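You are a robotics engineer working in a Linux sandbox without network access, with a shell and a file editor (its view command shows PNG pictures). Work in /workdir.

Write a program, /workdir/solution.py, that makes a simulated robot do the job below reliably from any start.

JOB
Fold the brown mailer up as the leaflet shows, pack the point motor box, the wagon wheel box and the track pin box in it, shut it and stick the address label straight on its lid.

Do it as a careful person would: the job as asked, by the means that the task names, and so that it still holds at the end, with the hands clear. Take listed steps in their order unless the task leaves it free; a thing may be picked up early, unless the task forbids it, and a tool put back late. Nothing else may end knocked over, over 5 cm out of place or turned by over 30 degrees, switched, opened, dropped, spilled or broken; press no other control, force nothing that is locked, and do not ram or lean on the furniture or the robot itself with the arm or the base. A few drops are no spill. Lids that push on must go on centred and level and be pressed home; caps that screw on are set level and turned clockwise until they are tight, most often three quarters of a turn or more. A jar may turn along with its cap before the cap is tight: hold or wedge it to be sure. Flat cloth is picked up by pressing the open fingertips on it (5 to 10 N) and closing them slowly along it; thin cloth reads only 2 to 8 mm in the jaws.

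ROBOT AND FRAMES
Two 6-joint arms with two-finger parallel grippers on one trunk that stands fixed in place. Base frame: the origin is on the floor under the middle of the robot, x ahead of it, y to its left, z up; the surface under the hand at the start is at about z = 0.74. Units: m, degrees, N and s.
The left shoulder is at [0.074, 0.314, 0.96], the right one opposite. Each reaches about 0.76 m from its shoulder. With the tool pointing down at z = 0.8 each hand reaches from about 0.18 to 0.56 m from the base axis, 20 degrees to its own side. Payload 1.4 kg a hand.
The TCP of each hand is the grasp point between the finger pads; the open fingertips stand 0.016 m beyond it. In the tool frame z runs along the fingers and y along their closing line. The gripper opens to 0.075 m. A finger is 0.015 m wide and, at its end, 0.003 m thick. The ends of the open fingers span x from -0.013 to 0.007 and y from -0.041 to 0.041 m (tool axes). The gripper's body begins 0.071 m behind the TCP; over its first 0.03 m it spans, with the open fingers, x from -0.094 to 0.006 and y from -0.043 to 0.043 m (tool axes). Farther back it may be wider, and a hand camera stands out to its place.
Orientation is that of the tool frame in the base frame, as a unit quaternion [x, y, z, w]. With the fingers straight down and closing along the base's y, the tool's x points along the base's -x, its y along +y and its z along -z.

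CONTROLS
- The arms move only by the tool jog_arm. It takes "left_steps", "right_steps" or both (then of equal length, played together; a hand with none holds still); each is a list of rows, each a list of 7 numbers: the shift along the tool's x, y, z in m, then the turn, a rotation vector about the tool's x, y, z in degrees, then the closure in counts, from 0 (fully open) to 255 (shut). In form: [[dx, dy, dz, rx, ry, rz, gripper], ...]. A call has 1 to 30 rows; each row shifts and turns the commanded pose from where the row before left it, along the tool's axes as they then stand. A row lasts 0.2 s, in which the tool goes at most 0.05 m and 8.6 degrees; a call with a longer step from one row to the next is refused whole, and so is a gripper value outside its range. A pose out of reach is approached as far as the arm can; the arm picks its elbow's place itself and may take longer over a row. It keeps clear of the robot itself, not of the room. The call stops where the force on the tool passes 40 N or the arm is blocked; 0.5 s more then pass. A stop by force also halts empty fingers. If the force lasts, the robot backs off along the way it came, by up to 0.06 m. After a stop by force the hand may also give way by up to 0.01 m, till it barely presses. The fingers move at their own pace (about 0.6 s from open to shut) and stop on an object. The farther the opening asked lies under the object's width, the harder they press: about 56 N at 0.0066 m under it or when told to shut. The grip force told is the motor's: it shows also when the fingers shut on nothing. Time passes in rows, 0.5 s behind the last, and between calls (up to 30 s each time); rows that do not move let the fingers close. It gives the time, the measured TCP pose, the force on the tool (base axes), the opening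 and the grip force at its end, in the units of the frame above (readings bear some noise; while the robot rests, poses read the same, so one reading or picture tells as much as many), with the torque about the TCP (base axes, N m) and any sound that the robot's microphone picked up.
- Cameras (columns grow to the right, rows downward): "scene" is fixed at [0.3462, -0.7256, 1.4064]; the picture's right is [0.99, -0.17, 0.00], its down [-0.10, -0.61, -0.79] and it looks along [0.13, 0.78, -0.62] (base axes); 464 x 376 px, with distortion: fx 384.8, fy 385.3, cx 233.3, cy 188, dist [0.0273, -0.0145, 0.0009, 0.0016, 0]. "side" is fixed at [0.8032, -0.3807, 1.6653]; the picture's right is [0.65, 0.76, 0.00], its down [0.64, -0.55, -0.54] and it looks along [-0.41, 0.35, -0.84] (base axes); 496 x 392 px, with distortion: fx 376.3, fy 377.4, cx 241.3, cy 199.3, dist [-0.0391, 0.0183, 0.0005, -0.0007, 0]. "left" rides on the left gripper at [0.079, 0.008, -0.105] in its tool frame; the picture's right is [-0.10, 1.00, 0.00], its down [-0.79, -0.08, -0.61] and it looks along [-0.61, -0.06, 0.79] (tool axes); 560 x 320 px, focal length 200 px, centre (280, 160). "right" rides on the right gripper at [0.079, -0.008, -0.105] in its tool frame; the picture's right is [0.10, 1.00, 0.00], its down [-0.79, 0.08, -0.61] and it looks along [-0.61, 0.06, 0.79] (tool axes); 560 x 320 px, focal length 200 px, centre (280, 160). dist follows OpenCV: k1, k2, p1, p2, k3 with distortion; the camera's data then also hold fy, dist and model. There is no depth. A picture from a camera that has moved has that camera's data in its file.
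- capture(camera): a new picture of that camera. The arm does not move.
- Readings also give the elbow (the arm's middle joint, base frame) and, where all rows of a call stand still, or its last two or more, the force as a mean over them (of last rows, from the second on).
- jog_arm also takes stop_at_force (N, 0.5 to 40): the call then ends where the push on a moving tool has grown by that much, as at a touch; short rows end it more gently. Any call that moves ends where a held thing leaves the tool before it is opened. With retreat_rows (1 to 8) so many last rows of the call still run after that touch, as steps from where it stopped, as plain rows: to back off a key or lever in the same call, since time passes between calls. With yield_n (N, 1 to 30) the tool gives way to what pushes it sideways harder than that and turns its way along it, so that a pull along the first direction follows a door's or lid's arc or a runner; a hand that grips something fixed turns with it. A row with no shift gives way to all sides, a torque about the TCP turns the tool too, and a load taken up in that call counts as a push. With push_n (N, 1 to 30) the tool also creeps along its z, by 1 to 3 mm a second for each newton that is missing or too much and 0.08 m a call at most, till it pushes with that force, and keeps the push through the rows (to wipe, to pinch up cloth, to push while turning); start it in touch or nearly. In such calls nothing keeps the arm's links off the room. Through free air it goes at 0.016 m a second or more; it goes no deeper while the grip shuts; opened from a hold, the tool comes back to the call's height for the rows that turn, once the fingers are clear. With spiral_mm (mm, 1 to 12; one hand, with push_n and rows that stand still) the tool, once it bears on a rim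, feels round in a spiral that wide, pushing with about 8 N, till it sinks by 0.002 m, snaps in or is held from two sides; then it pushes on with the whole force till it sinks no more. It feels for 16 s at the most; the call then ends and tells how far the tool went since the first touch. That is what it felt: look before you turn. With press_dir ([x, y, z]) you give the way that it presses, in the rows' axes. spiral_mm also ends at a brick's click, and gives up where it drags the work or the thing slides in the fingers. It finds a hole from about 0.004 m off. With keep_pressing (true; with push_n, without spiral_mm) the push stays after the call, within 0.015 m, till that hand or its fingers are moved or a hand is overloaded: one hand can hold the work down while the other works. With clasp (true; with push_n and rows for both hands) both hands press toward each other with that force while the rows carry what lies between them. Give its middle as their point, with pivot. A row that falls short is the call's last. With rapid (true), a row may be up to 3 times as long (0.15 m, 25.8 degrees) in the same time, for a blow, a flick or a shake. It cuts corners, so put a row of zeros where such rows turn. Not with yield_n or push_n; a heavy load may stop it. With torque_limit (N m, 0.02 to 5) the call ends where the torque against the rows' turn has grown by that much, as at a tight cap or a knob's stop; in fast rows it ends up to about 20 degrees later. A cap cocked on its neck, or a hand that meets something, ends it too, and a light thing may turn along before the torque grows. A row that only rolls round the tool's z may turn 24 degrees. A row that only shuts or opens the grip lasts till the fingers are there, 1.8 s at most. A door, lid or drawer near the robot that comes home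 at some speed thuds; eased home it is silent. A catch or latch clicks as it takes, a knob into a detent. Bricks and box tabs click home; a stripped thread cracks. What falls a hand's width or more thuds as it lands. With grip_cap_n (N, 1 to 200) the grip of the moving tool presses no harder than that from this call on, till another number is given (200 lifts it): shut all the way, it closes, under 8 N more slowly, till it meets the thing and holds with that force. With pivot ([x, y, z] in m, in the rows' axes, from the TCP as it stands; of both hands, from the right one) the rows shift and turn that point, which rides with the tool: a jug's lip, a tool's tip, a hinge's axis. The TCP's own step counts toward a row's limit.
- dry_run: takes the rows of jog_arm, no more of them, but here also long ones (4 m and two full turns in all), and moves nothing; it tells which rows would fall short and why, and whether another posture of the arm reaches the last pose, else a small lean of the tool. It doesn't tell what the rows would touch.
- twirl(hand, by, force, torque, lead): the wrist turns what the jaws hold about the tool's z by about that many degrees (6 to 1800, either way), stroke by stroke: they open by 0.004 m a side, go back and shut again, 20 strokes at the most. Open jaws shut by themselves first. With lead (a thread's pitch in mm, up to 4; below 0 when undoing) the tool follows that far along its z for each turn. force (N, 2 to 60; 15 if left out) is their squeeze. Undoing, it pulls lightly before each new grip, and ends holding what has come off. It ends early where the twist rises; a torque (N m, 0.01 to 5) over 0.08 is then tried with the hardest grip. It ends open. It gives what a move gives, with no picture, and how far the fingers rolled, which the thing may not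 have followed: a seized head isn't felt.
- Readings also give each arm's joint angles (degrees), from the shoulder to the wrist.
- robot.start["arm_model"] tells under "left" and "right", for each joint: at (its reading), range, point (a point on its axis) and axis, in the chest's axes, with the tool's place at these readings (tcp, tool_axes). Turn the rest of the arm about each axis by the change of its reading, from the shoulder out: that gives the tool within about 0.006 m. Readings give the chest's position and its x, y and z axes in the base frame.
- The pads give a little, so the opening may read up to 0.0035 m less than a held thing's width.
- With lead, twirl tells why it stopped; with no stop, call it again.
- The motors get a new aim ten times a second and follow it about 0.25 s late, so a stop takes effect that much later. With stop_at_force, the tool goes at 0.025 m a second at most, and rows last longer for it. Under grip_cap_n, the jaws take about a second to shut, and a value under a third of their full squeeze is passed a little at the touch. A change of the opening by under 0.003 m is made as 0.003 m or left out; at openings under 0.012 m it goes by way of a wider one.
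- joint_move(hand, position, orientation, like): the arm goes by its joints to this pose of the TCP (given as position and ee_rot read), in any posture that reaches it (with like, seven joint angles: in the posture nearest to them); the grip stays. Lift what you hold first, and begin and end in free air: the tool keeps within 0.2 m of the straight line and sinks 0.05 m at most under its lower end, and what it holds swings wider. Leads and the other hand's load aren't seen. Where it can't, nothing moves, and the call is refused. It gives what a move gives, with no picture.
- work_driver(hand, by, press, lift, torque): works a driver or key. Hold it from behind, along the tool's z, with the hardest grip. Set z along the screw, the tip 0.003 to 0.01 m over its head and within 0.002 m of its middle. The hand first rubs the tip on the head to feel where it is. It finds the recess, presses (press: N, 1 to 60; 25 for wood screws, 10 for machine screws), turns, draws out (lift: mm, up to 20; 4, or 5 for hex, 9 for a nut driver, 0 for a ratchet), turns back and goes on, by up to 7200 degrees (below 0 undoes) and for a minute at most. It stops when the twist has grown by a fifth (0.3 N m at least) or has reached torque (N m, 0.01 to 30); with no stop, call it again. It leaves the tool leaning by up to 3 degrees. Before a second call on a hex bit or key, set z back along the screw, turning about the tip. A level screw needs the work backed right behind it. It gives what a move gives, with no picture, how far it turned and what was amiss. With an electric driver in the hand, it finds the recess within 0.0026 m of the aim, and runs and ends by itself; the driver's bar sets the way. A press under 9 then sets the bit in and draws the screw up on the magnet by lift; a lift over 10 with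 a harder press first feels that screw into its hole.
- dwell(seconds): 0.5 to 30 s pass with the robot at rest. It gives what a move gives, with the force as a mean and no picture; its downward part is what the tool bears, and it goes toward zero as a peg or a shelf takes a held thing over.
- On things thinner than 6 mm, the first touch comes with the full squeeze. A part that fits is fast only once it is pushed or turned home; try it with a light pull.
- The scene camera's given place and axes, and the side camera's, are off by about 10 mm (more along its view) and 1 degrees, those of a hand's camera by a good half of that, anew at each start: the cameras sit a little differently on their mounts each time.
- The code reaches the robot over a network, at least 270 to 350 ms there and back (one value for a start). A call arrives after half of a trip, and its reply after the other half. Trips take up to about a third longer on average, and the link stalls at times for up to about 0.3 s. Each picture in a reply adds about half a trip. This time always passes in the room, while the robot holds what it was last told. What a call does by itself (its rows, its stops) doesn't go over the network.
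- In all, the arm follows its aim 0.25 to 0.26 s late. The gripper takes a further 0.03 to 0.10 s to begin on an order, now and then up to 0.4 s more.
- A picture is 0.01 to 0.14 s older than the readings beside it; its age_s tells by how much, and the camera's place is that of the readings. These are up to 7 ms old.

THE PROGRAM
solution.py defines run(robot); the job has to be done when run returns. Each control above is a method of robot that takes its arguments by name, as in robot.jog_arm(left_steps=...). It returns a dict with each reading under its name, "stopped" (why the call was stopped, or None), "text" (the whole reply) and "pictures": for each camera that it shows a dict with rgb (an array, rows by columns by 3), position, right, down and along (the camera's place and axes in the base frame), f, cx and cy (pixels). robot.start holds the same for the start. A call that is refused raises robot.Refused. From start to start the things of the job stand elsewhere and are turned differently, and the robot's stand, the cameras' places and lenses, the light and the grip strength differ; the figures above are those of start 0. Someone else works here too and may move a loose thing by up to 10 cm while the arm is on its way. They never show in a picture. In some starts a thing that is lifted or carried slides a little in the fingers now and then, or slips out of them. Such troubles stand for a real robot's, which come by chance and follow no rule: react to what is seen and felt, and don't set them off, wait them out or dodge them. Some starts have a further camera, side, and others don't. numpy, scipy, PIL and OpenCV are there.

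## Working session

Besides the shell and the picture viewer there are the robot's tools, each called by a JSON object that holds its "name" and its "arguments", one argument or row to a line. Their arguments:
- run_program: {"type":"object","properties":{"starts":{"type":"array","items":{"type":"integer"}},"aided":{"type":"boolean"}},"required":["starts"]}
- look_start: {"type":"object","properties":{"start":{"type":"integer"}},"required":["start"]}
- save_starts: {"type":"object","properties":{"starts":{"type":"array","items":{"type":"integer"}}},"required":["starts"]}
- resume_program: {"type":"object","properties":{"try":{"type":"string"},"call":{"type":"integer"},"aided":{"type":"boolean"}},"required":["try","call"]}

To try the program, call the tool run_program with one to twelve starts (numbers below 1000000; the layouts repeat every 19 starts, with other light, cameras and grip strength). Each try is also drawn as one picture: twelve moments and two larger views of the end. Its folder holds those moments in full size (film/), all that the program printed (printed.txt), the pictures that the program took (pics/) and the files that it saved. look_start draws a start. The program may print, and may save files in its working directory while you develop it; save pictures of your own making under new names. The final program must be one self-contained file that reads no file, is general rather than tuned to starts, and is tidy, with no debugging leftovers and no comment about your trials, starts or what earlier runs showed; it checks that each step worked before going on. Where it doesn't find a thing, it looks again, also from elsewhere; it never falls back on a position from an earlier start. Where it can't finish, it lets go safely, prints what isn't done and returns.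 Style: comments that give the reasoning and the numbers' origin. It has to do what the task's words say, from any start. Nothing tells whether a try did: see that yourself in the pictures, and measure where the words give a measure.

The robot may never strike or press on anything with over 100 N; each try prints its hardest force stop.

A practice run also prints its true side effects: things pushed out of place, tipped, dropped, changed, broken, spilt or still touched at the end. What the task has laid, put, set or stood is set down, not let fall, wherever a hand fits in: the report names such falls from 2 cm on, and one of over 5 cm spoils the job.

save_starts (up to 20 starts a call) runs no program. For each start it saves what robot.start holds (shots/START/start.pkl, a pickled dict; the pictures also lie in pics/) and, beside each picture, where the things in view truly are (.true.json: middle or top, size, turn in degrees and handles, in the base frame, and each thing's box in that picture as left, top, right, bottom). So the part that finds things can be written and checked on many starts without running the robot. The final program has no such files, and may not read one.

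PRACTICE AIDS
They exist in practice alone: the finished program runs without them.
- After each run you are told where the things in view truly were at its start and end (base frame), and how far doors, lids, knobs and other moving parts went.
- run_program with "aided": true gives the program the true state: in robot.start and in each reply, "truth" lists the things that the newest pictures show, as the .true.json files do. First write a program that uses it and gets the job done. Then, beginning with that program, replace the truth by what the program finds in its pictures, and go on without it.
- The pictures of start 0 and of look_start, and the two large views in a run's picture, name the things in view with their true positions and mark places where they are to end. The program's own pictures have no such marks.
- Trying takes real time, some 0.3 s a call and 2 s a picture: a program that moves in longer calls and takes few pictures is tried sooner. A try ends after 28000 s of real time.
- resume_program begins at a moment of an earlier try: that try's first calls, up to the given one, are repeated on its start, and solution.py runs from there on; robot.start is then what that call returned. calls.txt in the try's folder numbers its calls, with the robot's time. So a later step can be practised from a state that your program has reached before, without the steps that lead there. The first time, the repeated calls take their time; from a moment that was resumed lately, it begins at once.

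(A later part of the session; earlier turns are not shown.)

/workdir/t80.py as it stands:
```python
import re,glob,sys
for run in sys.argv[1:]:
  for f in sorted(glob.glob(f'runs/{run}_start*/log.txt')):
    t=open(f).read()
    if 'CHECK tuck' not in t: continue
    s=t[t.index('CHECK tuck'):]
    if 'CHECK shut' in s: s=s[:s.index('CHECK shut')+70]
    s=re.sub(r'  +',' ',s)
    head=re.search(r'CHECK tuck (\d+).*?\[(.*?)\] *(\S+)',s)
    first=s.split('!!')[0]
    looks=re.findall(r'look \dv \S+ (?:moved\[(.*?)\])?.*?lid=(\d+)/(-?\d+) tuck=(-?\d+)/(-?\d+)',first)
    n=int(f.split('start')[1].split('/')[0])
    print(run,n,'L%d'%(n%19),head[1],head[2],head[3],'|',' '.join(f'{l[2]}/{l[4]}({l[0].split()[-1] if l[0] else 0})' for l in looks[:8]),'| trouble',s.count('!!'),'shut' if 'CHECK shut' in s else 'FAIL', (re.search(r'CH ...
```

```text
truly, at the start (base frame, m): brown mailer middle [0.442, -0.122, 0.741], turned -106.0 degrees; point motor box middle [0.484, 0.228, 0.754], turned 111.0 degrees; brown mailer inside top [0.446, -0.123, 0.743], turned -106.0 degrees; wagon wheel box middle [0.56, 0.258, 0.754], turned 111.0 degrees; track pin box middle [0.636, 0.288, 0.754], turned 111.0 degrees; address label middle [0.525, -0.422, 0.815], turned -117.0 degrees; brown mailer front wall middle [0.353, -0.096, 0.741], turned to 0.0 degrees (shut 90.0, open 0.0); brown mailer right front ear middle [0.322, -0.207, 0.741], turned to -0.0 degrees (shut 90.0, open 0.0); brown mailer left front ear middle [0.385, 0.014, 0.741], turned to -0.0 degrees (shut 90.0, open 0.0); brown mailer right outer wall middle [0.406, -0.247, 0.741], turned to -0.0 degrees (shut 90.0, open 0.0); brown mailer left outer wall middle [0.477, 0.003, 0.741], turned to -0.0 degrees (shut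 90.0, open 0.0); brown mailer right wall top middle [0.395, -0.285, 0.741], turned to 0.0 degrees (shut 90.0, open 0.0); brown mailer back wall middle [0.531, -0.147, 0.741], turned to -0.0 degrees (shut 90.0, open 0.0); brown mailer left wall top middle [0.488, 0.042, 0.741], turned to 0.0 degrees (shut 90.0, open 0.0); brown mailer right inner wall middle [0.384, -0.323, 0.741], turned to 0.0 degrees (shut 90.0, open 0.0); brown mailer right back ear middle [0.498, -0.258, 0.741], turned to 0.0 degrees (shut 90.0, open 0.0)
truly, at the end (base frame, m): address label middle [0.467, -0.022, 0.814], turned -95.0 degrees; label feeder middle [0.563, -0.442, 0.777], turned -117.0 degrees; order board middle [0.559, 0.258, 0.743], turned 111.0 degrees; brown mailer right wall top middle [0.459, -0.091, 0.814], turned to 94.2 degrees (shut 90.0, open 0.0); brown mailer left wall top middle [0.482, 0.088, 0.814], turned to 94.2 degrees (shut 90.0, open 0.0); brown mailer right outer wall middle [0.459, -0.094, 0.778], turned to 89.6 degrees (shut 90.0, open 0.0); brown mailer right lid wing middle [0.462, -0.083, 0.785], turned to 89.2 degrees (shut 90.0, open 0.0); brown mailer right inner wall middle [0.46, -0.087, 0.778], turned to 85.2 degrees (shut 90.0, open 0.0); brown mailer left outer wall middle [0.482, 0.092, 0.778], turned to 89.6 degrees (shut 90.0, open 0.0); brown mailer left inner wall middle [0.481, 0.085, 0.778], turned to 85.2 degrees (shut 90.0, open 0.0); brown mailer front wall middle [0.414, 0.006, 0.778], turned to 89.4 degrees (shut 90.0, open 0.0); brown mailer tuck flap middle [0.417, 0.005, 0.777], turned to 88.2 degrees (shut 90.0, open 0.0); brown mailer lid middle [0.471, -0.001, 0.812], turned to 91.4 degrees (shut 90.0, open 0.0); brown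 mailer back wall middle [0.526, -0.008, 0.778], turned to 91.0 degrees (shut 90.0, open 0.0)
truly, parts that move: brown mailer front wall turns from 90 (shut) to 0 (open) degrees: 0 at the start, 0 to 151.8 on the way, 89.4 at the end; brown mailer right front ear turns from 90 (shut) to 0 (open) degrees: -0 at the start, -37.2 to 162.2 on the way, 89.5 at the end; brown mailer left front ear turns from 90 (shut) to 0 (open) degrees: -0 at the start, -37.2 to 160 on the way, 89.5 at the end; brown mailer right outer wall turns from 90 (shut) to 0 (open) degrees: -0 at the start, -0.4 to 90.3 on the way, 89.6 at the end; brown mailer left outer wall turns from 90 (shut) to 0 (open) degrees: -0 at the start, -0.1 to 90.3 on the way, 89.6 at the end; brown mailer right wall top turns from 90 (shut) to 0 (open) degrees: 0 at the start, -0.5 to 99.4 on the way, 94.2 at the end; brown mailer back wall turns from 90 (shut) to 0 (open) degrees: -0 at the start, -0 to 92.4 on the way, 91 at the end; brown mailer left wall top turns from 90 (shut) to 0 (open) degrees: 0 at the start, 0 to 99.2 on the way, 94.2 at the end

start 132: the program ran to its end; ended at 1310 s after 856 calls; force stops 0; side effects: none; picture: runs/111_start132/film.png
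truly, at the start (base frame, m): brown mailer middle [0.308, 0.026, 0.741], turned -89.0 degrees; point motor box middle [0.353, 0.404, 0.754], turned 99.0 degrees; brown mailer inside top [0.312, 0.026, 0.743], turned -89.0 degrees; wagon wheel box middle [0.434, 0.416, 0.754], turned 99.0 degrees; track pin box middle [0.515, 0.428, 0.754], turned 99.0 degrees; address label middle [0.414, -0.32, 0.815], turned -116.0 degrees; brown mailer front wall middle [0.216, 0.024, 0.741], turned to 0.0 degrees (shut 90.0, open 0.0); brown mailer right front ear middle [0.219, -0.091, 0.741], turned to -0.0 degrees (shut 90.0, open 0.0); brown mailer right outer wall middle [0.311, -0.104, 0.741], turned to -0.0 degrees (shut 90.0, open 0.0); brown mailer left inner wall middle [0.304, 0.235, 0.741], turned to 0.0 degrees (shut 90.0, open 0.0); brown mailer back wall middle [0.401, 0.028, 0.741], turned to -0.0 degrees (shut 90.0, open 0.0); brown mailer left front ear middle [0.214, 0.139, 0.741], turned to -0.0 degrees (shut 90.0, open 0.0); brown mailer left outer wall middle [0.306, 0.156, 0.741], turned to -0.0 degrees (shut 90.0, open 0.0); brown mailer left wall top middle [0.305, 0.196, 0.741], turned to 0.0 degrees (shut 90.0, open 0.0); brown mailer right wall top middle [0.312, -0.144, 0.741], turned to 0.0 degrees (shut 90.0, open 0.0); brown mailer right back ear middle [0.402, -0.087, 0.741], turned to 0.0 degrees (shut 90.0, open 0.0)
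truly, at the end (base frame, m): address label middle [0.442, -0.035, 0.814], turned -89.0 degrees; label feeder middle [0.453, -0.338, 0.777], turned -116.0 degrees; order board middle [0.432, 0.416, 0.743], turned 99.0 degrees; brown mailer right wall top middle [0.447, -0.105, 0.814], turned to 94.7 degrees (shut 90.0, open 0.0); brown mailer right outer wall middle [0.447, -0.108, 0.778], turned to 89.7 degrees (shut 90.0, open 0.0); brown mailer right inner wall middle [0.447, -0.101, 0.778], turned to 84.8 degrees (shut 90.0, open 0.0); brown mailer right lid wing middle [0.449, -0.097, 0.785], turned to 89.2 degrees (shut 90.0, open 0.0); brown mailer left wall top middle [0.449, 0.075, 0.814], turned to 94.6 degrees (shut 90.0, open 0.0); brown mailer left outer wall middle [0.449, 0.079, 0.778], turned to 89.7 degrees (shut 90.0, open 0.0); brown mailer left inner wall middle [0.449, 0.071, 0.778], turned to 84.9 degrees (shut 90.0, open 0.0); brown mailer left lid wing middle [0.451, 0.067, 0.785], turned to 89.2 degrees (shut 90.0, open 0.0); brown mailer lid middle [0.448, -0.015, 0.812], turned to 91.4 degrees (shut 90.0, open 0.0); brown mailer front wall middle [0.391, -0.014, 0.778], turned to 89.3 degrees (shut 90.0, open 0.0); brown mailer tuck flap middle [0.394, -0.014, 0.777], turned to 88.3 degrees (shut 90.0, open 0.0); brown mailer back wall middle [0.504, -0.015, 0.778], turned to 91.0 degrees (shut 90.0, open 0.0)
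truly, parts that move: brown mailer front wall turns from 90 (shut) to 0 (open) degrees: 0 at the start, 0 to 152.9 on the way, 89.3 at the end; brown mailer right front ear turns from 90 (shut) to 0 (open) degrees: -0 at the start, -43 to 162.2 on the way, 89.5 at the end; brown mailer right outer wall turns from 90 (shut) to 0 (open) degrees: -0 at the start, -0.1 to 90.3 on the way, 89.7 at the end; brown mailer left inner wall turns from 90 (shut) to 0 (open) degrees: 0 at the start, -0.4 to 106.6 on the way, 84.9 at the end; brown mailer back wall turns from 90 (shut) to 0 (open) degrees: -0 at the start, -0 to 92.4 on the way, 91 at the end; brown mailer left front ear turns from 90 (shut) to 0 (open) degrees: -0 at the start, -43 to 160.6 on the way, 89.5 at the end; brown mailer left outer wall turns from 90 (shut) to 0 (open) degrees: -0 at the start, -1.7 to 90.3 on the way, 89.7 at the end; brown mailer left wall top turns from 90 (shut) to 0 (open) degrees: 0 at the start, -0.3 to 99.3 on the way, 94.6 at the end

start 133: the program ran to its end; ended at 1244 s after 827 calls; force stops 0; side effects: none; picture: runs/111_start133/film.png
truly, at the start (base frame, m): brown mailer middle [0.381, -0.015, 0.741], turned -89.0 degrees; point motor box middle [0.573, 0.393, 0.754], turned -5.0 degrees; brown mailer inside top [0.385, -0.015, 0.743], turned -89.0 degrees; wagon wheel box middle [0.565, 0.311, 0.754], turned -5.0 degrees; track pin box middle [0.557, 0.229, 0.754], turned -5.0 degrees; address label middle [0.507, -0.368, 0.815], turned -97.0 degrees; brown mailer right front ear middle [0.291, -0.131, 0.741], turned to -0.0 degrees (shut 90.0, open 0.0); brown mailer front wall middle [0.288, -0.016, 0.741], turned to 0.0 degrees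 (shut 90.0, open 0.0); brown mailer right outer wall middle [0.382, -0.145, 0.741], turned to -0.0 degrees (shut 90.0, open 0.0); brown mailer right wall top middle [0.383, -0.185, 0.741], turned to 0.0 degrees (shut 90.0, open 0.0); brown mailer left front ear middle [0.288, 0.099, 0.741], turned to -0.0 degrees (shut 90.0, open 0.0); brown mailer right inner wall middle [0.383, -0.224, 0.741], turned to 0.0 degrees (shut 90.0, open 0.0); brown mailer right back ear middle [0.474, -0.13, 0.741], turned to 0.0 degrees (shut 90.0, open 0.0); brown mailer back wall middle [0.474, -0.014, 0.741], turned to -0.0 degrees (shut 90.0, open 0.0); brown mailer left outer wall middle [0.38, 0.115, 0.741], turned to -0.0 degrees (shut 90.0, open 0.0); brown mailer left wall top middle [0.38, 0.155, 0.741], turned to 0.0 degrees (shut 90.0, open 0.0)
truly, at the end (base frame, m): address label middle [0.448, -0.04, 0.814], turned -92.0 degrees; order board middle [0.572, 0.313, 0.743], turned -6.0 degrees; label feeder middle [0.55, -0.373, 0.777], turned -97.0 degrees; brown mailer left wall top middle [0.462, 0.073, 0.814], turned to 94.6 degrees (shut 90.0, open 0.0); brown mailer left outer wall middle [0.463, 0.077, 0.778], turned to 89.7 degrees (shut 90.0, open 0.0); brown mailer left inner wall middle [0.462, 0.069, 0.778], turned to 84.8 degrees (shut 90.0, open 0.0); brown mailer left lid wing middle [0.464, 0.065, 0.785], turned to 89.2 degrees (shut 90.0, open 0.0); brown mailer front wall middle [0.4, -0.013, 0.778], turned to 89.3 degrees (shut 90.0, open 0.0); brown mailer right wall top middle [0.452, -0.107, 0.814], turned to 93.1 degrees (shut 90.0, open 0.0); brown mailer tuck flap middle [0.403, -0.014, 0.777], turned to 88.3 degrees (shut 90.0, open 0.0);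 brown mailer lid middle [0.457, -0.017, 0.812], turned to 91.4 degrees (shut 90.0, open 0.0); brown mailer right outer wall middle [0.451, -0.11, 0.778], turned to 89.6 degrees (shut 90.0, open 0.0)
truly, parts that move: brown mailer right front ear turns from 90 (shut) to 0 (open) degrees: -0 at the start, -43.6 to 162.3 on the way, 89.5 at the end; brown mailer front wall turns from 90 (shut) to 0 (open) degrees: 0 at the start, 0 to 154.1 on the way, 89.3 at the end; brown mailer right outer wall turns from 90 (shut) to 0 (open) degrees: -0 at the start, -0.7 to 90.3 on the way, 89.6 at the end; brown mailer right wall top turns from 90 (shut) to 0 (open) degrees: 0 at the start, -1 to 99 on the way, 93.1 at the end; brown mailer left front ear turns from 90 (shut) to 0 (open) degrees: -0 at the start, -43.6 to 161.3 on the way, 89.5 at the end; brown mailer right inner wall turns from 90 (shut) to 0 (open) degrees: 0 at the start, -1 to 111.1 on the way, 86.4 at the end; brown mailer right back ear turns from 90 (shut) to 0 (open) degrees: 0 at the start, 0 to 165.3 on the way, 89.5 at the end; brown mailer back wall turns from 90 (shut) to 0 (open) degrees: -0 at the start, -0 to 92.4 on the way, 91 at the end

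start 134: the program ran to its end; ended at 1338 s after 942 calls; force stops 1, the hardest at 40 N; side effects: none; picture: runs/111_start134/film.png
truly, at the start (base frame, m): brown mailer middle [0.28, 0.033, 0.741], turned -68.0 degrees; point motor box middle [0.298, 0.508, 0.754], turned 14.0 degrees; brown mailer inside top [0.284, 0.034, 0.743], turned -68.0 degrees; wagon wheel box middle [0.318, 0.429, 0.754], turned 14.0 degrees; track pin box middle [0.338, 0.349, 0.754], turned 14.0 degrees; address label middle [0.411, -0.299, 0.815], turned -113.0 degrees; order board middle [0.318, 0.431, 0.743], turned 14.0 degrees; brown mailer front wall middle [0.194, -0.001, 0.741], turned to -0.0 degrees (shut 90.0, open 0.0); brown mailer left lid wing middle [0.411, 0.202, 0.741], turned to 0.0 degrees (shut 90.0, open 0.0); brown mailer right outer wall middle [0.328, -0.088, 0.741], turned to -0.0 degrees (shut 90.0, open 0.0); brown mailer right front ear middle [0.237, -0.108, 0.741], turned to -0.0 degrees (shut 90.0, open 0.0); brown mailer back wall middle [0.367, 0.067, 0.741], turned to -0.0 degrees (shut 90.0, open 0.0); brown mailer left back ear middle [0.323, 0.174, 0.741], turned to 0.0 degrees (shut 90.0, open 0.0); brown mailer left inner wall middle [0.203, 0.227, 0.741], turned to 0.0 degrees (shut 90.0, open 0.0); brown mailer right back ear middle [0.408, -0.04, 0.741], turned to 0.0 degrees (shut 90.0, open 0.0); brown mailer right wall top middle [0.343, -0.125, 0.741], turned to 0.0 degrees (shut 90.0, open 0.0)
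truly, at the end (base frame, m): address label middle [0.466, -0.027, 0.814], turned -97.0 degrees; order board middle [0.318, 0.432, 0.743], turned 14.0 degrees; brown mailer left wall top middle [0.477, 0.086, 0.814], turned to 93.3 degrees (shut 90.0, open 0.0); brown mailer left outer wall middle [0.478, 0.09, 0.778], turned to 89.6 degrees (shut 90.0, open 0.0); brown mailer left inner wall middle [0.477, 0.083, 0.778], turned to 86.1 degrees (shut 90.0, open 0.0); brown mailer left lid wing middle [0.478, 0.078, 0.785], turned to 89.2 degrees (shut 90.0, open 0.0); label feeder middle [0.451, -0.315, 0.777], turned -113.0 degrees; brown mailer front wall middle [0.409, 0.005, 0.778], turned to 89.4 degrees (shut 90.0, open 0.0); brown mailer lid middle [0.466, -0.003, 0.812], turned to 91.5 degrees (shut 90.0, open 0.0)
truly, parts that move: brown mailer front wall turns from 90 (shut) to 0 (open) degrees: -0 at the start, -0 to 155 on the way, 89.4 at the end; brown mailer left lid wing turns from 90 (shut) to 0 (open) degrees: 0 at the start, -1.9 to 91.1 on the way, 89.2 at the end; brown mailer right outer wall turns from 90 (shut) to 0 (open) degrees: -0 at the start, -0.7 to 90.3 on the way, 89.7 at the end; brown mailer right front ear turns from 90 (shut) to 0 (open) degrees: -0 at the start, -48.8 to 162 on the way, 89.5 at the end; brown mailer back wall turns from 90 (shut) to 0 (open) degrees: -0 at the start, -0 to 92.4 on the way, 90.9 at the end; brown mailer left back ear turns from 90 (shut) to 0 (open) degrees: 0 at the start, 0 to 161.8 on the way, 89.5 at the end; brown mailer left inner wall turns from 90 (shut) to 0 (open) degrees: 0 at the start, -0.1 to 109.4 on the way, 86.1 at the end; brown mailer right back ear turns from 90 (shut) to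 0 (open) degrees: 0 at the start, 0 to 165.1 on the way, 89.5 at the end

start 135: the program ran to its end; ended at 1378 s after 970 calls; force stops 0; side effects: none; picture: runs/111_start135/film.png
truly, at the start (base frame, m): brown mailer middle [0.381, -0.021, 0.741], turned -90.0 degrees; point motor box middle [0.488, 0.444, 0.754], turned -35.0 degrees; brown mailer inside top [0.385, -0.021, 0.743], turned -90.0 degrees; wagon wheel box middle [0.441, 0.376, 0.754], turned -35.0 degrees; track pin box middle [0.394, 0.309, 0.754], turned -35.0 degrees; address label middle [0.452, -0.401, 0.815], turned -81.0 degrees; label feeder middle [0.494, -0.394, 0.777], turned -81.0 degrees; brown mailer right inner wall middle [0.381, -0.231, 0.741], turned to 0.0 degrees (shut 90.0, open 0.0); brown mailer right wall top middle [0.381, -0.191, 0.741], turned to 0.0 degrees (shut 90.0, open 0.0); brown mailer right front ear middle [0.29, -0.137, 0.741], turned to -0.0 degrees (shut 90.0, open 0.0); brown mailer right outer wall middle [0.381, -0.151, 0.741], turned to -0.0 degrees (shut 90.0, open 0.0); order board middle [0.442, 0.378, 0.743], turned -35.0 degrees; brown mailer right back ear middle [0.473, -0.137, 0.741], turned to 0.0 degrees (shut 90.0, open 0.0); brown mailer left inner wall middle [0.381, 0.188, 0.741], turned to 0.0 degrees (shut 90.0, open 0.0)
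truly, at the end (base frame, m): address label middle [0.454, -0.038, 0.814], turned -93.0 degrees; order board middle [0.444, 0.378, 0.743], turned -35.0 degrees; label feeder middle [0.495, -0.394, 0.777], turned -81.0 degrees; brown mailer right wall top middle [0.451, -0.105, 0.814], turned to 93.1 degrees (shut 90.0, open 0.0); brown mailer right outer wall middle [0.45, -0.108, 0.778], turned to 89.6 degrees (shut 90.0, open 0.0); brown mailer right inner wall middle [0.451, -0.101, 0.778], turned to 86.3 degrees (shut 90.0, open 0.0); brown mailer right lid wing middle [0.453, -0.097, 0.785], turned to 89.2 degrees (shut 90.0, open 0.0); brown mailer left wall top middle [0.463, 0.075, 0.814], turned to 93.0 degrees (shut 90.0, open 0.0); brown mailer left inner wall middle [0.463, 0.071, 0.778], turned to 86.5 degrees (shut 90.0, open 0.0); brown mailer lid middle [0.457, -0.015, 0.812], turned to 91.5 degrees (shut 90.0, open 0.0); brown mailer front wall middle [0.4, -0.011, 0.778], turned to 89.4 degrees (shut 90.0, open 0.0); brown mailer back wall middle [0.513, -0.019, 0.778], turned to 90.9 degrees (shut 90.0, open 0.0)
truly, parts that move: brown mailer right inner wall turns from 90 (shut) to 0 (open) degrees: 0 at the start, -0.8 to 108.4 on the way, 86.3 at the end; brown mailer right wall top turns from 90 (shut) to 0 (open) degrees: 0 at the start, -0.7 to 99.5 on the way, 93.1 at the end; brown mailer right front ear turns from 90 (shut) to 0 (open) degrees: -0 at the start, -44 to 161.2 on the way, 89.5 at the end; brown mailer right outer wall turns from 90 (shut) to 0 (open) degrees: -0 at the start, -0.1 to 90.3 on the way, 89.6 at the end; brown mailer right back ear turns from 90 (shut) to 0 (open) degrees: 0 at the start, 0 to 164.4 on the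 way, 89.5 at the end; brown mailer left inner wall turns from 90 (shut) to 0 (open) degrees: 0 at the start, 0 to 110.2 on the way, 86.5 at the end; brown mailer left wall top turns from 90 (shut) to 0 (open) degrees: 0 at the start, 0 to 99.5 on the way, 93 at the end; brown mailer left outer wall turns from 90 (shut) to 0 (open) degrees: -0 at the start, -0.7 to 90.3 on the way, 89.6 at the end

start 136: the program ran to its end; ended at 615 s after 446 calls; force stops 0; side effects: none; picture: runs/111_start136/film.png
truly, at the start (base frame, m): brown mailer middle [0.43, -0.065, 0.741], turned -92.0 degrees; point motor box middle [0.617, 0.411, 0.754], turned 9.0 degrees; brown mailer inside top [0.434, -0.065, 0.743], turned -92.0 degrees; wagon wheel box middle [0.631, 0.33, 0.754], turned 9.0 degrees; track pin box middle [0.644, 0.249, 0.754], turned 9.0 degrees; address label middle [0.527, -0.446, 0.815], turned -95.0 degrees; brown mailer right inner wall middle [0.421, -0.274, 0.741], turned to 0.0 degrees (shut 90.0, open 0.0); brown mailer right wall top middle [0.423, -0.235, 0.741], turned to 0.0 degrees (shut 90.0, open 0.0); brown mailer right front ear middle [0.333, -0.177, 0.741], turned to -0.0 degrees (shut 90.0, open 0.0); label feeder middle [0.569, -0.45, 0.777], turned -95.0 degrees; brown mailer right outer wall middle [0.424, -0.195, 0.741], turned to -0.0 degrees (shut 90.0, open 0.0); brown mailer right back ear middle [0.517, -0.184, 0.741], turned to 0.0 degrees (shut 90.0, open 0.0); brown mailer front wall middle [0.337, -0.062, 0.741], turned to 0.0 degrees (shut 90.0, open 0.0); order board middle [0.63, 0.332, 0.743], turned 9.0 degrees
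truly, at the end (base frame, m): brown mailer middle [0.471, 0.002, 0.741], turned -93.0 degrees; point motor box middle [0.617, 0.411, 0.754], turned 9.0 degrees; brown mailer inside top [0.475, 0.002, 0.743], turned -93.0 degrees; wagon wheel box middle [0.631, 0.33, 0.754], turned 9.0 degrees; track pin box middle [0.644, 0.249, 0.754], turned 9.0 degrees; address label middle [0.527, -0.446, 0.815], turned -95.0 degrees; brown mailer right outer wall middle [0.464, -0.127, 0.742], turned to 0.0 degrees (shut 90.0, open 0.0); brown mailer right back ear middle [0.537, -0.092, 0.782], turned to 89.4 degrees (shut 90.0, open 0.0); brown mailer front wall middle [0.379, 0.007, 0.746], turned to 7.0 degrees (shut 90.0, open 0.0); brown mailer right front ear middle [0.374, -0.108, 0.746], turned to 0.6 degrees (shut 90.0, open 0.0); brown mailer back wall middle [0.558, -0.002, 0.763], turned to 35.2 degrees (shut 90.0, open 0.0); brown mailer right wall top middle [0.462, -0.167, 0.742], turned to 0.5 degrees (shut 90.0, open 0.0); brown mailer left front ear middle [0.386, 0.122, 0.746], turned to 0.5 degrees (shut 90.0, open 0.0); brown mailer right inner wall middle [0.46, -0.206, 0.742], turned to -0.0 degrees (shut 90.0, open 0.0); brown mailer left back ear middle [0.547, 0.087, 0.782], turned to 93.0 degrees (shut 90.0, open 0.0); brown mailer right lid wing middle [0.626, -0.116, 0.815], turned to 0.6 degrees (shut 90.0, open 0.0)
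truly, parts that move: brown mailer right inner wall turns from 90 (shut) to 0 (open) degrees: 0 at the start, 0 to 0.1 on the way, -0 at the end; brown mailer right wall top turns from 90 (shut) to 0 (open) degrees: 0 at the start, 0 to 1.1 on the way, 0.5 at the end; brown mailer right front ear turns from 90 (shut) to 0 (open) degrees: -0 at the start, -0 to 0.8 on the way, 0.6 at the end; brown mailer right outer wall turns from 90 (shut) to 0 (open) degrees: -0 at the start, -0 to 0.2 on the way, 0 at the end; brown mailer right back ear turns from 90 (shut) to 0 (open) degrees: 0 at the start, 0 to 162.9 on the way, 89.4 at the end; brown mailer front wall turns from 90 (shut) to 0 (open) degrees: 0 at the start, 0 to 7 on the way, 7 at the end; brown mailer left inner wall turns from 90 (shut) to 0 (open) degrees: 0 at the start, 0 to 0.1 on the way, 0 at the end; brown mailer left wall top turns from 90 (shut) to 0 (open) degrees: 0 at the start, 0 to 1.1 on the way, 0.4 at the end

start 137: the program ran to its end; ended at 1298 s after 903 calls; force stops 0; side effects: none; picture: runs/111_start137/film.png
truly, at the start (base frame, m): brown mailer middle [0.418, -0.017, 0.741], turned -97.0 degrees; point motor box middle [0.698, 0.307, 0.754], turned -145.0 degrees; brown mailer inside top [0.422, -0.017, 0.743], turned -97.0 degrees; wagon wheel box middle [0.651, 0.374, 0.754], turned -145.0 degrees; track pin box middle [0.604, 0.441, 0.754], turned -145.0 degrees; address label middle [0.53, -0.363, 0.815], turned -89.0 degrees; brown mailer right inner wall middle [0.392, -0.224, 0.741], turned to 0.0 degrees (shut 90.0, open 0.0); brown mailer right wall top middle [0.397, -0.185, 0.741], turned to 0.0 degrees (shut 90.0, open 0.0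); label feeder middle [0.573, -0.362, 0.777], turned -89.0 degrees; brown mailer right outer wall middle [0.402, -0.146, 0.741], turned to -0.0 degrees (shut 90.0, open 0.0); brown mailer right front ear middle [0.313, -0.12, 0.741], turned to -0.0 degrees (shut 90.0, open 0.0); brown mailer right back ear middle [0.494, -0.143, 0.741], turned to 0.0 degrees (shut 90.0, open 0.0)
truly, at the end (base frame, m): address label middle [0.454, -0.036, 0.814], turned -96.0 degrees; brown mailer left wall top middle [0.466, 0.076, 0.814], turned to 94.7 degrees (shut 90.0, open 0.0); label feeder middle [0.574, -0.362, 0.777], turned -89.0 degrees; brown mailer left outer wall middle [0.466, 0.079, 0.778], turned to 89.7 degrees (shut 90.0, open 0.0); brown mailer left inner wall middle [0.465, 0.072, 0.778], turned to 84.8 degrees (shut 90.0, open 0.0); brown mailer left lid wing middle [0.467, 0.068, 0.785], turned to 89.2 degrees (shut 90.0, open 0.0); order board middle [0.652, 0.373, 0.743], turned -145.0 degrees; brown mailer front wall middle [0.399, -0.007, 0.778], turned to 89.4 degrees (shut 90.0, open 0.0); brown mailer lid middle [0.456, -0.014, 0.812], turned to 91.4 degrees (shut 90.0, open 0.0); brown mailer right wall top middle [0.446, -0.103, 0.814], turned to 93.4 degrees (shut 90.0, open 0.0); brown mailer right outer wall middle [0.446, -0.107, 0.778], turned to 89.6 degrees (shut 90.0, open 0.0)
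truly, parts that move: brown mailer right inner wall turns from 90 (shut) to 0 (open) degrees: 0 at the start, -0.5 to 111.3 on the way, 86.1 at the end; brown mailer right wall top turns from 90 (shut) to 0 (open) degrees: 0 at the start, -0.4 to 99.3 on the way, 93.4 at the end; brown mailer right outer wall turns from 90 (shut) to 0 (open) degrees: -0 at the start, -0.1 to 90.3 on the way, 89.6 at the end; brown mailer right front ear turns from 90 (shut) to 0 (open) degrees: -0 at the start, -41.9 to 161 on the way, 89.5 at the end; brown mailer right back ear turns from 90 (shut) to 0 (open) degrees: 0 at the start, 0 to 163.1 on the way, 89.5 at the end; brown mailer left inner wall turns from 90 (shut) to 0 (open) degrees: 0 at the start, -0.5 to 101.9 on the way, 84.8 at the end; brown mailer left wall top turns from 90 (shut) to 0 (open) degrees: 0 at the start, -0.4 to 99.1 on the way, 94.7 at the end; brown mailer left front ear turns from 90 (shut) to 0 (open) degrees: -0 at the start, -41.9 to 161.3 on the way, 89.5 at the end

start 138: the program ran to its end; ended at 1301 s after 910 calls; force stops 0; side effects: none; picture: runs/111_start138/film.png
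truly, at the start (base frame, m): brown mailer middle [0.361, -0.071, 0.741], turned -117.0 degrees; point motor box middle [0.461, 0.304, 0.754], turned 51.0 degrees; brown mailer inside top [0.365, -0.072, 0.743], turned -117.0 degrees; wagon wheel box middle [0.525, 0.252, 0.754], turned 51.0 degrees; track pin box middle [0.588, 0.2, 0.754], turned 51.0 degrees; address label middle [0.44, -0.477, 0.815], turned -58.0 degrees; brown mailer right outer wall middle [0.302, -0.186, 0.741], turned to -0.0 degrees (shut 90.0, open 0.0); brown mailer front wall middle [0.279, -0.029, 0.741], turned to 0.0 degrees (shut 90.0, open 0.0); brown mailer right front ear middle [0.227, -0.132, 0.741], turned to -0.0 degrees (shut 90.0, open 0.0); brown mailer back wall middle [0.444, -0.113, 0.741], turned to -0.0 degrees (shut 90.0, open 0.0); brown mailer right wall top middle [0.284, -0.222, 0.741], turned to 0.0 degrees (shut 90.0, open 0.0); brown mailer right back ear middle [0.391, -0.215, 0.741], turned to 0.0 degrees (shut 90.0, open 0.0); brown mailer right inner wall middle [0.266, -0.257, 0.741], turned to 0.0 degrees (shut 90.0, open 0.0); brown mailer left outer wall middle [0.42, 0.045, 0.741], turned to -0.0 degrees (shut 90.0, open 0.0); brown mailer left front ear middle [0.332, 0.074, 0.741], turned to -0.0 degrees (shut 90.0, open 0.0); brown mailer left back ear middle [0.495, -0.01, 0.741], turned to 0.0 degrees (shut 90.0, open 0.0)
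truly, at the end (base frame, m): address label middle [0.461, -0.033, 0.814], turned -96.0 degrees; label feeder middle [0.477, -0.454, 0.777], turned -58.0 degrees; order board middle [0.526, 0.253, 0.743], turned 50.0 degrees; brown mailer right wall top middle [0.461, -0.101, 0.814], turned to 94.7 degrees (shut 90.0, open 0.0)
truly, parts that move: brown mailer right outer wall turns from 90 (shut) to 0 (open) degrees: -0 at the start, -1.1 to 90.3 on the way, 89.7 at the end; brown mailer front wall turns from 90 (shut) to 0 (open) degrees: 0 at the start, 0 to 153.3 on the way, 89.3 at the end; brown mailer right front ear turns from 90 (shut) to 0 (open) degrees: -0 at the start, -43.2 to 161.7 on the way, 89.5 at the end; brown mailer back wall turns from 90 (shut) to 0 (open) degrees: -0 at the start, -0 to 92.4 on the way, 91 at the end; brown mailer right wall top turns from 90 (shut) to 0 (open) degrees: 0 at the start, -0.4 to 99.3 on the way, 94.7 at the end; brown mailer right back ear turns from 90 (shut) to 0 (open) degrees: 0 at the start, 0 to 163 on the way, 89.5 at the end; brown mailer right inner wall turns from 90 (shut) to 0 (open) degrees: 0 at the start, -0.5 to 105 on the way, 84.7 at the end; brown mailer left outer wall turns from 90 (shut) to 0 (open) degrees: -0 at the start, -2 to 90.3 on the way, 89.7 at the end

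start 139: the program ran to its end; ended at 1286 s after 905 calls; force stops 0; side effects: none; picture: runs/111_start139/film.png
truly, at the start (base frame, m): brown mailer middle [0.265, -0.067, 0.741], turned -111.0 degrees; point motor box middle [0.327, 0.282, 0.754], turned 124.0 degrees; brown mailer inside top [0.269, -0.068, 0.743], turned -111.0 degrees; wagon wheel box middle [0.395, 0.328, 0.754], turned 124.0 degrees; track pin box middle [0.463, 0.374, 0.754], turned 124.0 degrees; address label middle [0.375, -0.424, 0.815], turned -68.0 degrees; brown mailer left inner wall middle [0.339, 0.129, 0.741], turned to 0.0 degrees (shut 90.0, open 0.0); brown mailer front wall middle [0.179, -0.034, 0.741], turned to 0.0 degrees (shut 90.0, open 0.0); brown mailer back wall middle [0.352, -0.1, 0.741], turned to -0.0 degrees (shut 90.0, open 0.0); brown mailer left outer wall middle [0.311, 0.055, 0.741], turned to -0.0 degrees (shut 90.0, open 0.0); brown mailer left wall top middle [0.325, 0.092, 0.741], turned to 0.0 degrees (shut 90.0, open 0.0); brown mailer left front ear middle [0.22, 0.073, 0.741], turned to -0.0 degrees (shut 90.0, open 0.0); order board middle [0.393, 0.327, 0.743], turned 124.0 degrees; brown mailer left back ear middle [0.392, 0.008, 0.741], turned to 0.0 degrees (shut 90.0, open 0.0); brown mailer right outer wall middle [0.219, -0.189, 0.741], turned to -0.0 degrees (shut 90.0, open 0.0); brown mailer right front ear middle [0.139, -0.142, 0.741], turned to -0.0 degrees (shut 90.0, open 0.0)
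truly, at the end (base frame, m): address label middle [0.457, -0.035, 0.814], turned -99.0 degrees; label feeder middle [0.415, -0.407, 0.777], turned -68.0 degrees; order board middle [0.393, 0.332, 0.743], turned 122.0 degrees; brown mailer right wall top middle [0.454, -0.105, 0.814], turned to 94.1 degrees (shut 90.0, open 0.0); brown mailer right outer wall middle [0.453, -0.108, 0.778], turned to 89.6 degrees (shut 90.0, open 0.0); brown mailer right inner wall middle [0.454, -0.101, 0.778], turned to 85.3 degrees (shut 90.0, open 0.0); brown mailer right lid wing middle [0.456, -0.097, 0.785], turned to 89.2 degrees (shut 90.0, open 0.0); brown mailer left wall top middle [0.475, 0.074, 0.814], turned to 93.3 degrees (shut 90.0, open 0.0); brown mailer left outer wall middle [0.475, 0.078, 0.778], turned to 89.7 degrees (shut 90.0, open 0.0); brown mailer left inner wall middle [0.475, 0.071, 0.778], turned to 86.5 degrees (shut 90.0, open 0.0); brown mailer left lid wing middle [0.476, 0.067, 0.785], turned to 88.8 degrees (shut 90.0, open 0.0); brown mailer lid middle [0.465, -0.015, 0.812], turned to 91.5 degrees (shut 90.0, open 0.0); brown mailer front wall middle [0.408, -0.008, 0.778], turned to 89.4 degrees (shut 90.0, open 0.0); brown mailer tuck flap middle [0.411, -0.009, 0.777], turned to 88.2 degrees (shut 90.0, open 0.0); brown mailer back wall middle [0.52, -0.022, 0.778], turned to 91.0 degrees (shut 90.0, open 0.0)
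truly, parts that move: brown mailer left inner wall turns from 90 (shut) to 0 (open) degrees: 0 at the start, -0.5 to 111.7 on the way, 86.5 at the end; brown mailer front wall turns from 90 (shut) to 0 (open) degrees: 0 at the start, 0 to 153 on the way, 89.4 at the end; brown mailer back wall turns from 90 (shut) to 0 (open) degrees: -0 at the start, -0.1 to 92.4 on the way, 91 at the end; brown mailer left outer wall turns from 90 (shut) to 0 (open) degrees: -0 at the start, -1.8 to 90.3 on the way, 89.7 at the end; brown mailer left wall top turns from 90 (shut) to 0 (open) degrees: 0 at the start, -0.4 to 99.1 on the way, 93.3 at the end; brown mailer left front ear turns from 90 (shut) to 0 (open) degrees: -0 at the start, -40.2 to 160.1 on the way, 89.5 at the end; brown mailer left back ear turns from 90 (shut) to 0 (open) degrees: 0 at the start, 0 to 161.3 on the way, 89.6 at the end; brown mailer right outer wall turns from 90 (shut) to 0 (open) degrees: -0 at the start, -0.1 to 90.3 on the way, 89.6 at the end
```

```bash
cd /workdir; grep -E '!!|Defeat|STOP.*limit|MODE 1' runs/111_start*/log.txt | cut -c10-190; ./lg 111_136 back last 50 190; python3 t80.py 111
```

```text
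start131/log.txt:MODE 1
start131/log.txt:  !! packing the wagon wheel box: the left arm was stopped on its way: stopped in row 6 (left hand): the held thing left the tool; the commanded pose is now the mea
start131/log.txt:  !! shutting the lid: it does not stay where it was seen
start134/log.txt:MODE 1
start134/log.txt:  !! shutting the lid: it does not stay where it was seen
start134/log.txt:   STOP 892 stopped in row 1 (right hand): the force on the tool passed its limit at 40 N (the readings are from after the
start135/log.txt:  !! rolling the left side wall in: the left hand has shut to 0 mm, not on what it should hold
start135/log.txt:  !! rolling the left side wall in: the left hand has shut to 0 mm, not on what it should hold
start135/log.txt:  !! rolling the left side wall in: the left hand has shut to 0 mm, not on what it should hold
start136/log.txt:    raise Defeat(what)
start136/log.txt:lib.Defeat: folding the front panel
CHECK back 307 467s cpu26 [453 2] 0
[325] nip 2v 0.94/365 moved[2.9 -0.6 -0.2] e[-1 1 0] front=0/0
[327] check 2v 0.94/366 e[-1 2 0] front=-0/0
[344] nip 2v 0.95/371 e[-1 2 -0] front=-0/0
[346] check 2v 0.94/369 e[-1 2 -0] front=-0/0
[363] nip 2v 0.94/367 moved[2.7 -0.5 -0.3] e[-1 2 -0] front=1/0
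[365] check 2v 0.94/367 e[-1 2 -0] front=0/0
[381] nip 2v 0.94/364 e[-1 1 0] front=2/2
[383] check 2v 0.94/365 e[-0 1 0] front=2/2
[400] nip 2v 0.94/373 moved[3.1 -0.2 -0.2] e[-0 1 0] front=3/2
[402] check 2v 0.94/373 e[-0 1 0] front=3/2
[417] nip 3v 0.91/558 e[-1 1 0] front=6/5
[446] check 2v 0.94/376 moved[4.6 1.8 -2.7] e[-0 1 -0] front=5/7
 spots=[(x, -k * y) for y in (35, 50) for x in (-15, -5, 5)], **how)
lib.Defeat: folding the front panel

111 128 L14 821 461. -12. 0 | 51/89(0) 53/111(-1.4) 46/122(0) 59/126(0) 60/127(0.1) 64/126(0) | trouble 0 shut -2
111 129 L15 813 462. -13. -2 | 49/92(0) 49/117(0) 59/126(0) 60/126(0) 62/130(0) | trouble 0 shut -2
111 130 L16 747 465. -16. -2 | 51/91(0) 52/115(0) 57/126(0) 63/126(0) | trouble 0 shut 1
111 131 L17 849 460. -12. 0 |  | trouble 1 shut -7
111 132 L18 724 458. -15. 1 | 51/89(0) 52/111(-2.1) 48/120(-1.2) 55/130(0) 60/131(0.7) 61/134(0) | trouble 0 shut 0
111 133 L0 702 464. -13. -2 | 50/91(0) 51/118(0) 57/125(0) 62/125(0) | trouble 0 shut -3
111 134 L1 770 455. -10. -2 |  | trouble 1 shut -7
111 135 L2 842 467. -14. -4 | 49/91(0) 48/120(0) 57/126(0) 62/125(0) | trouble 0 shut -4
111 137 L4 776 462. -15. -4 | 49/92(0) 50/117(0) 57/124(0) 60/127(0) | trouble 0 shut -7
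111 138 L5 791 463. -10. -1 | 50/91(0) 51/113(-1.9) 60/123(0) | trouble 0 shut -4
111 139 L6 775 466. -19. -4 | 55/87(-1.1) 55/102(0) 49/115(-1.7) 66/121(0) | trouble 0 shut -6
```

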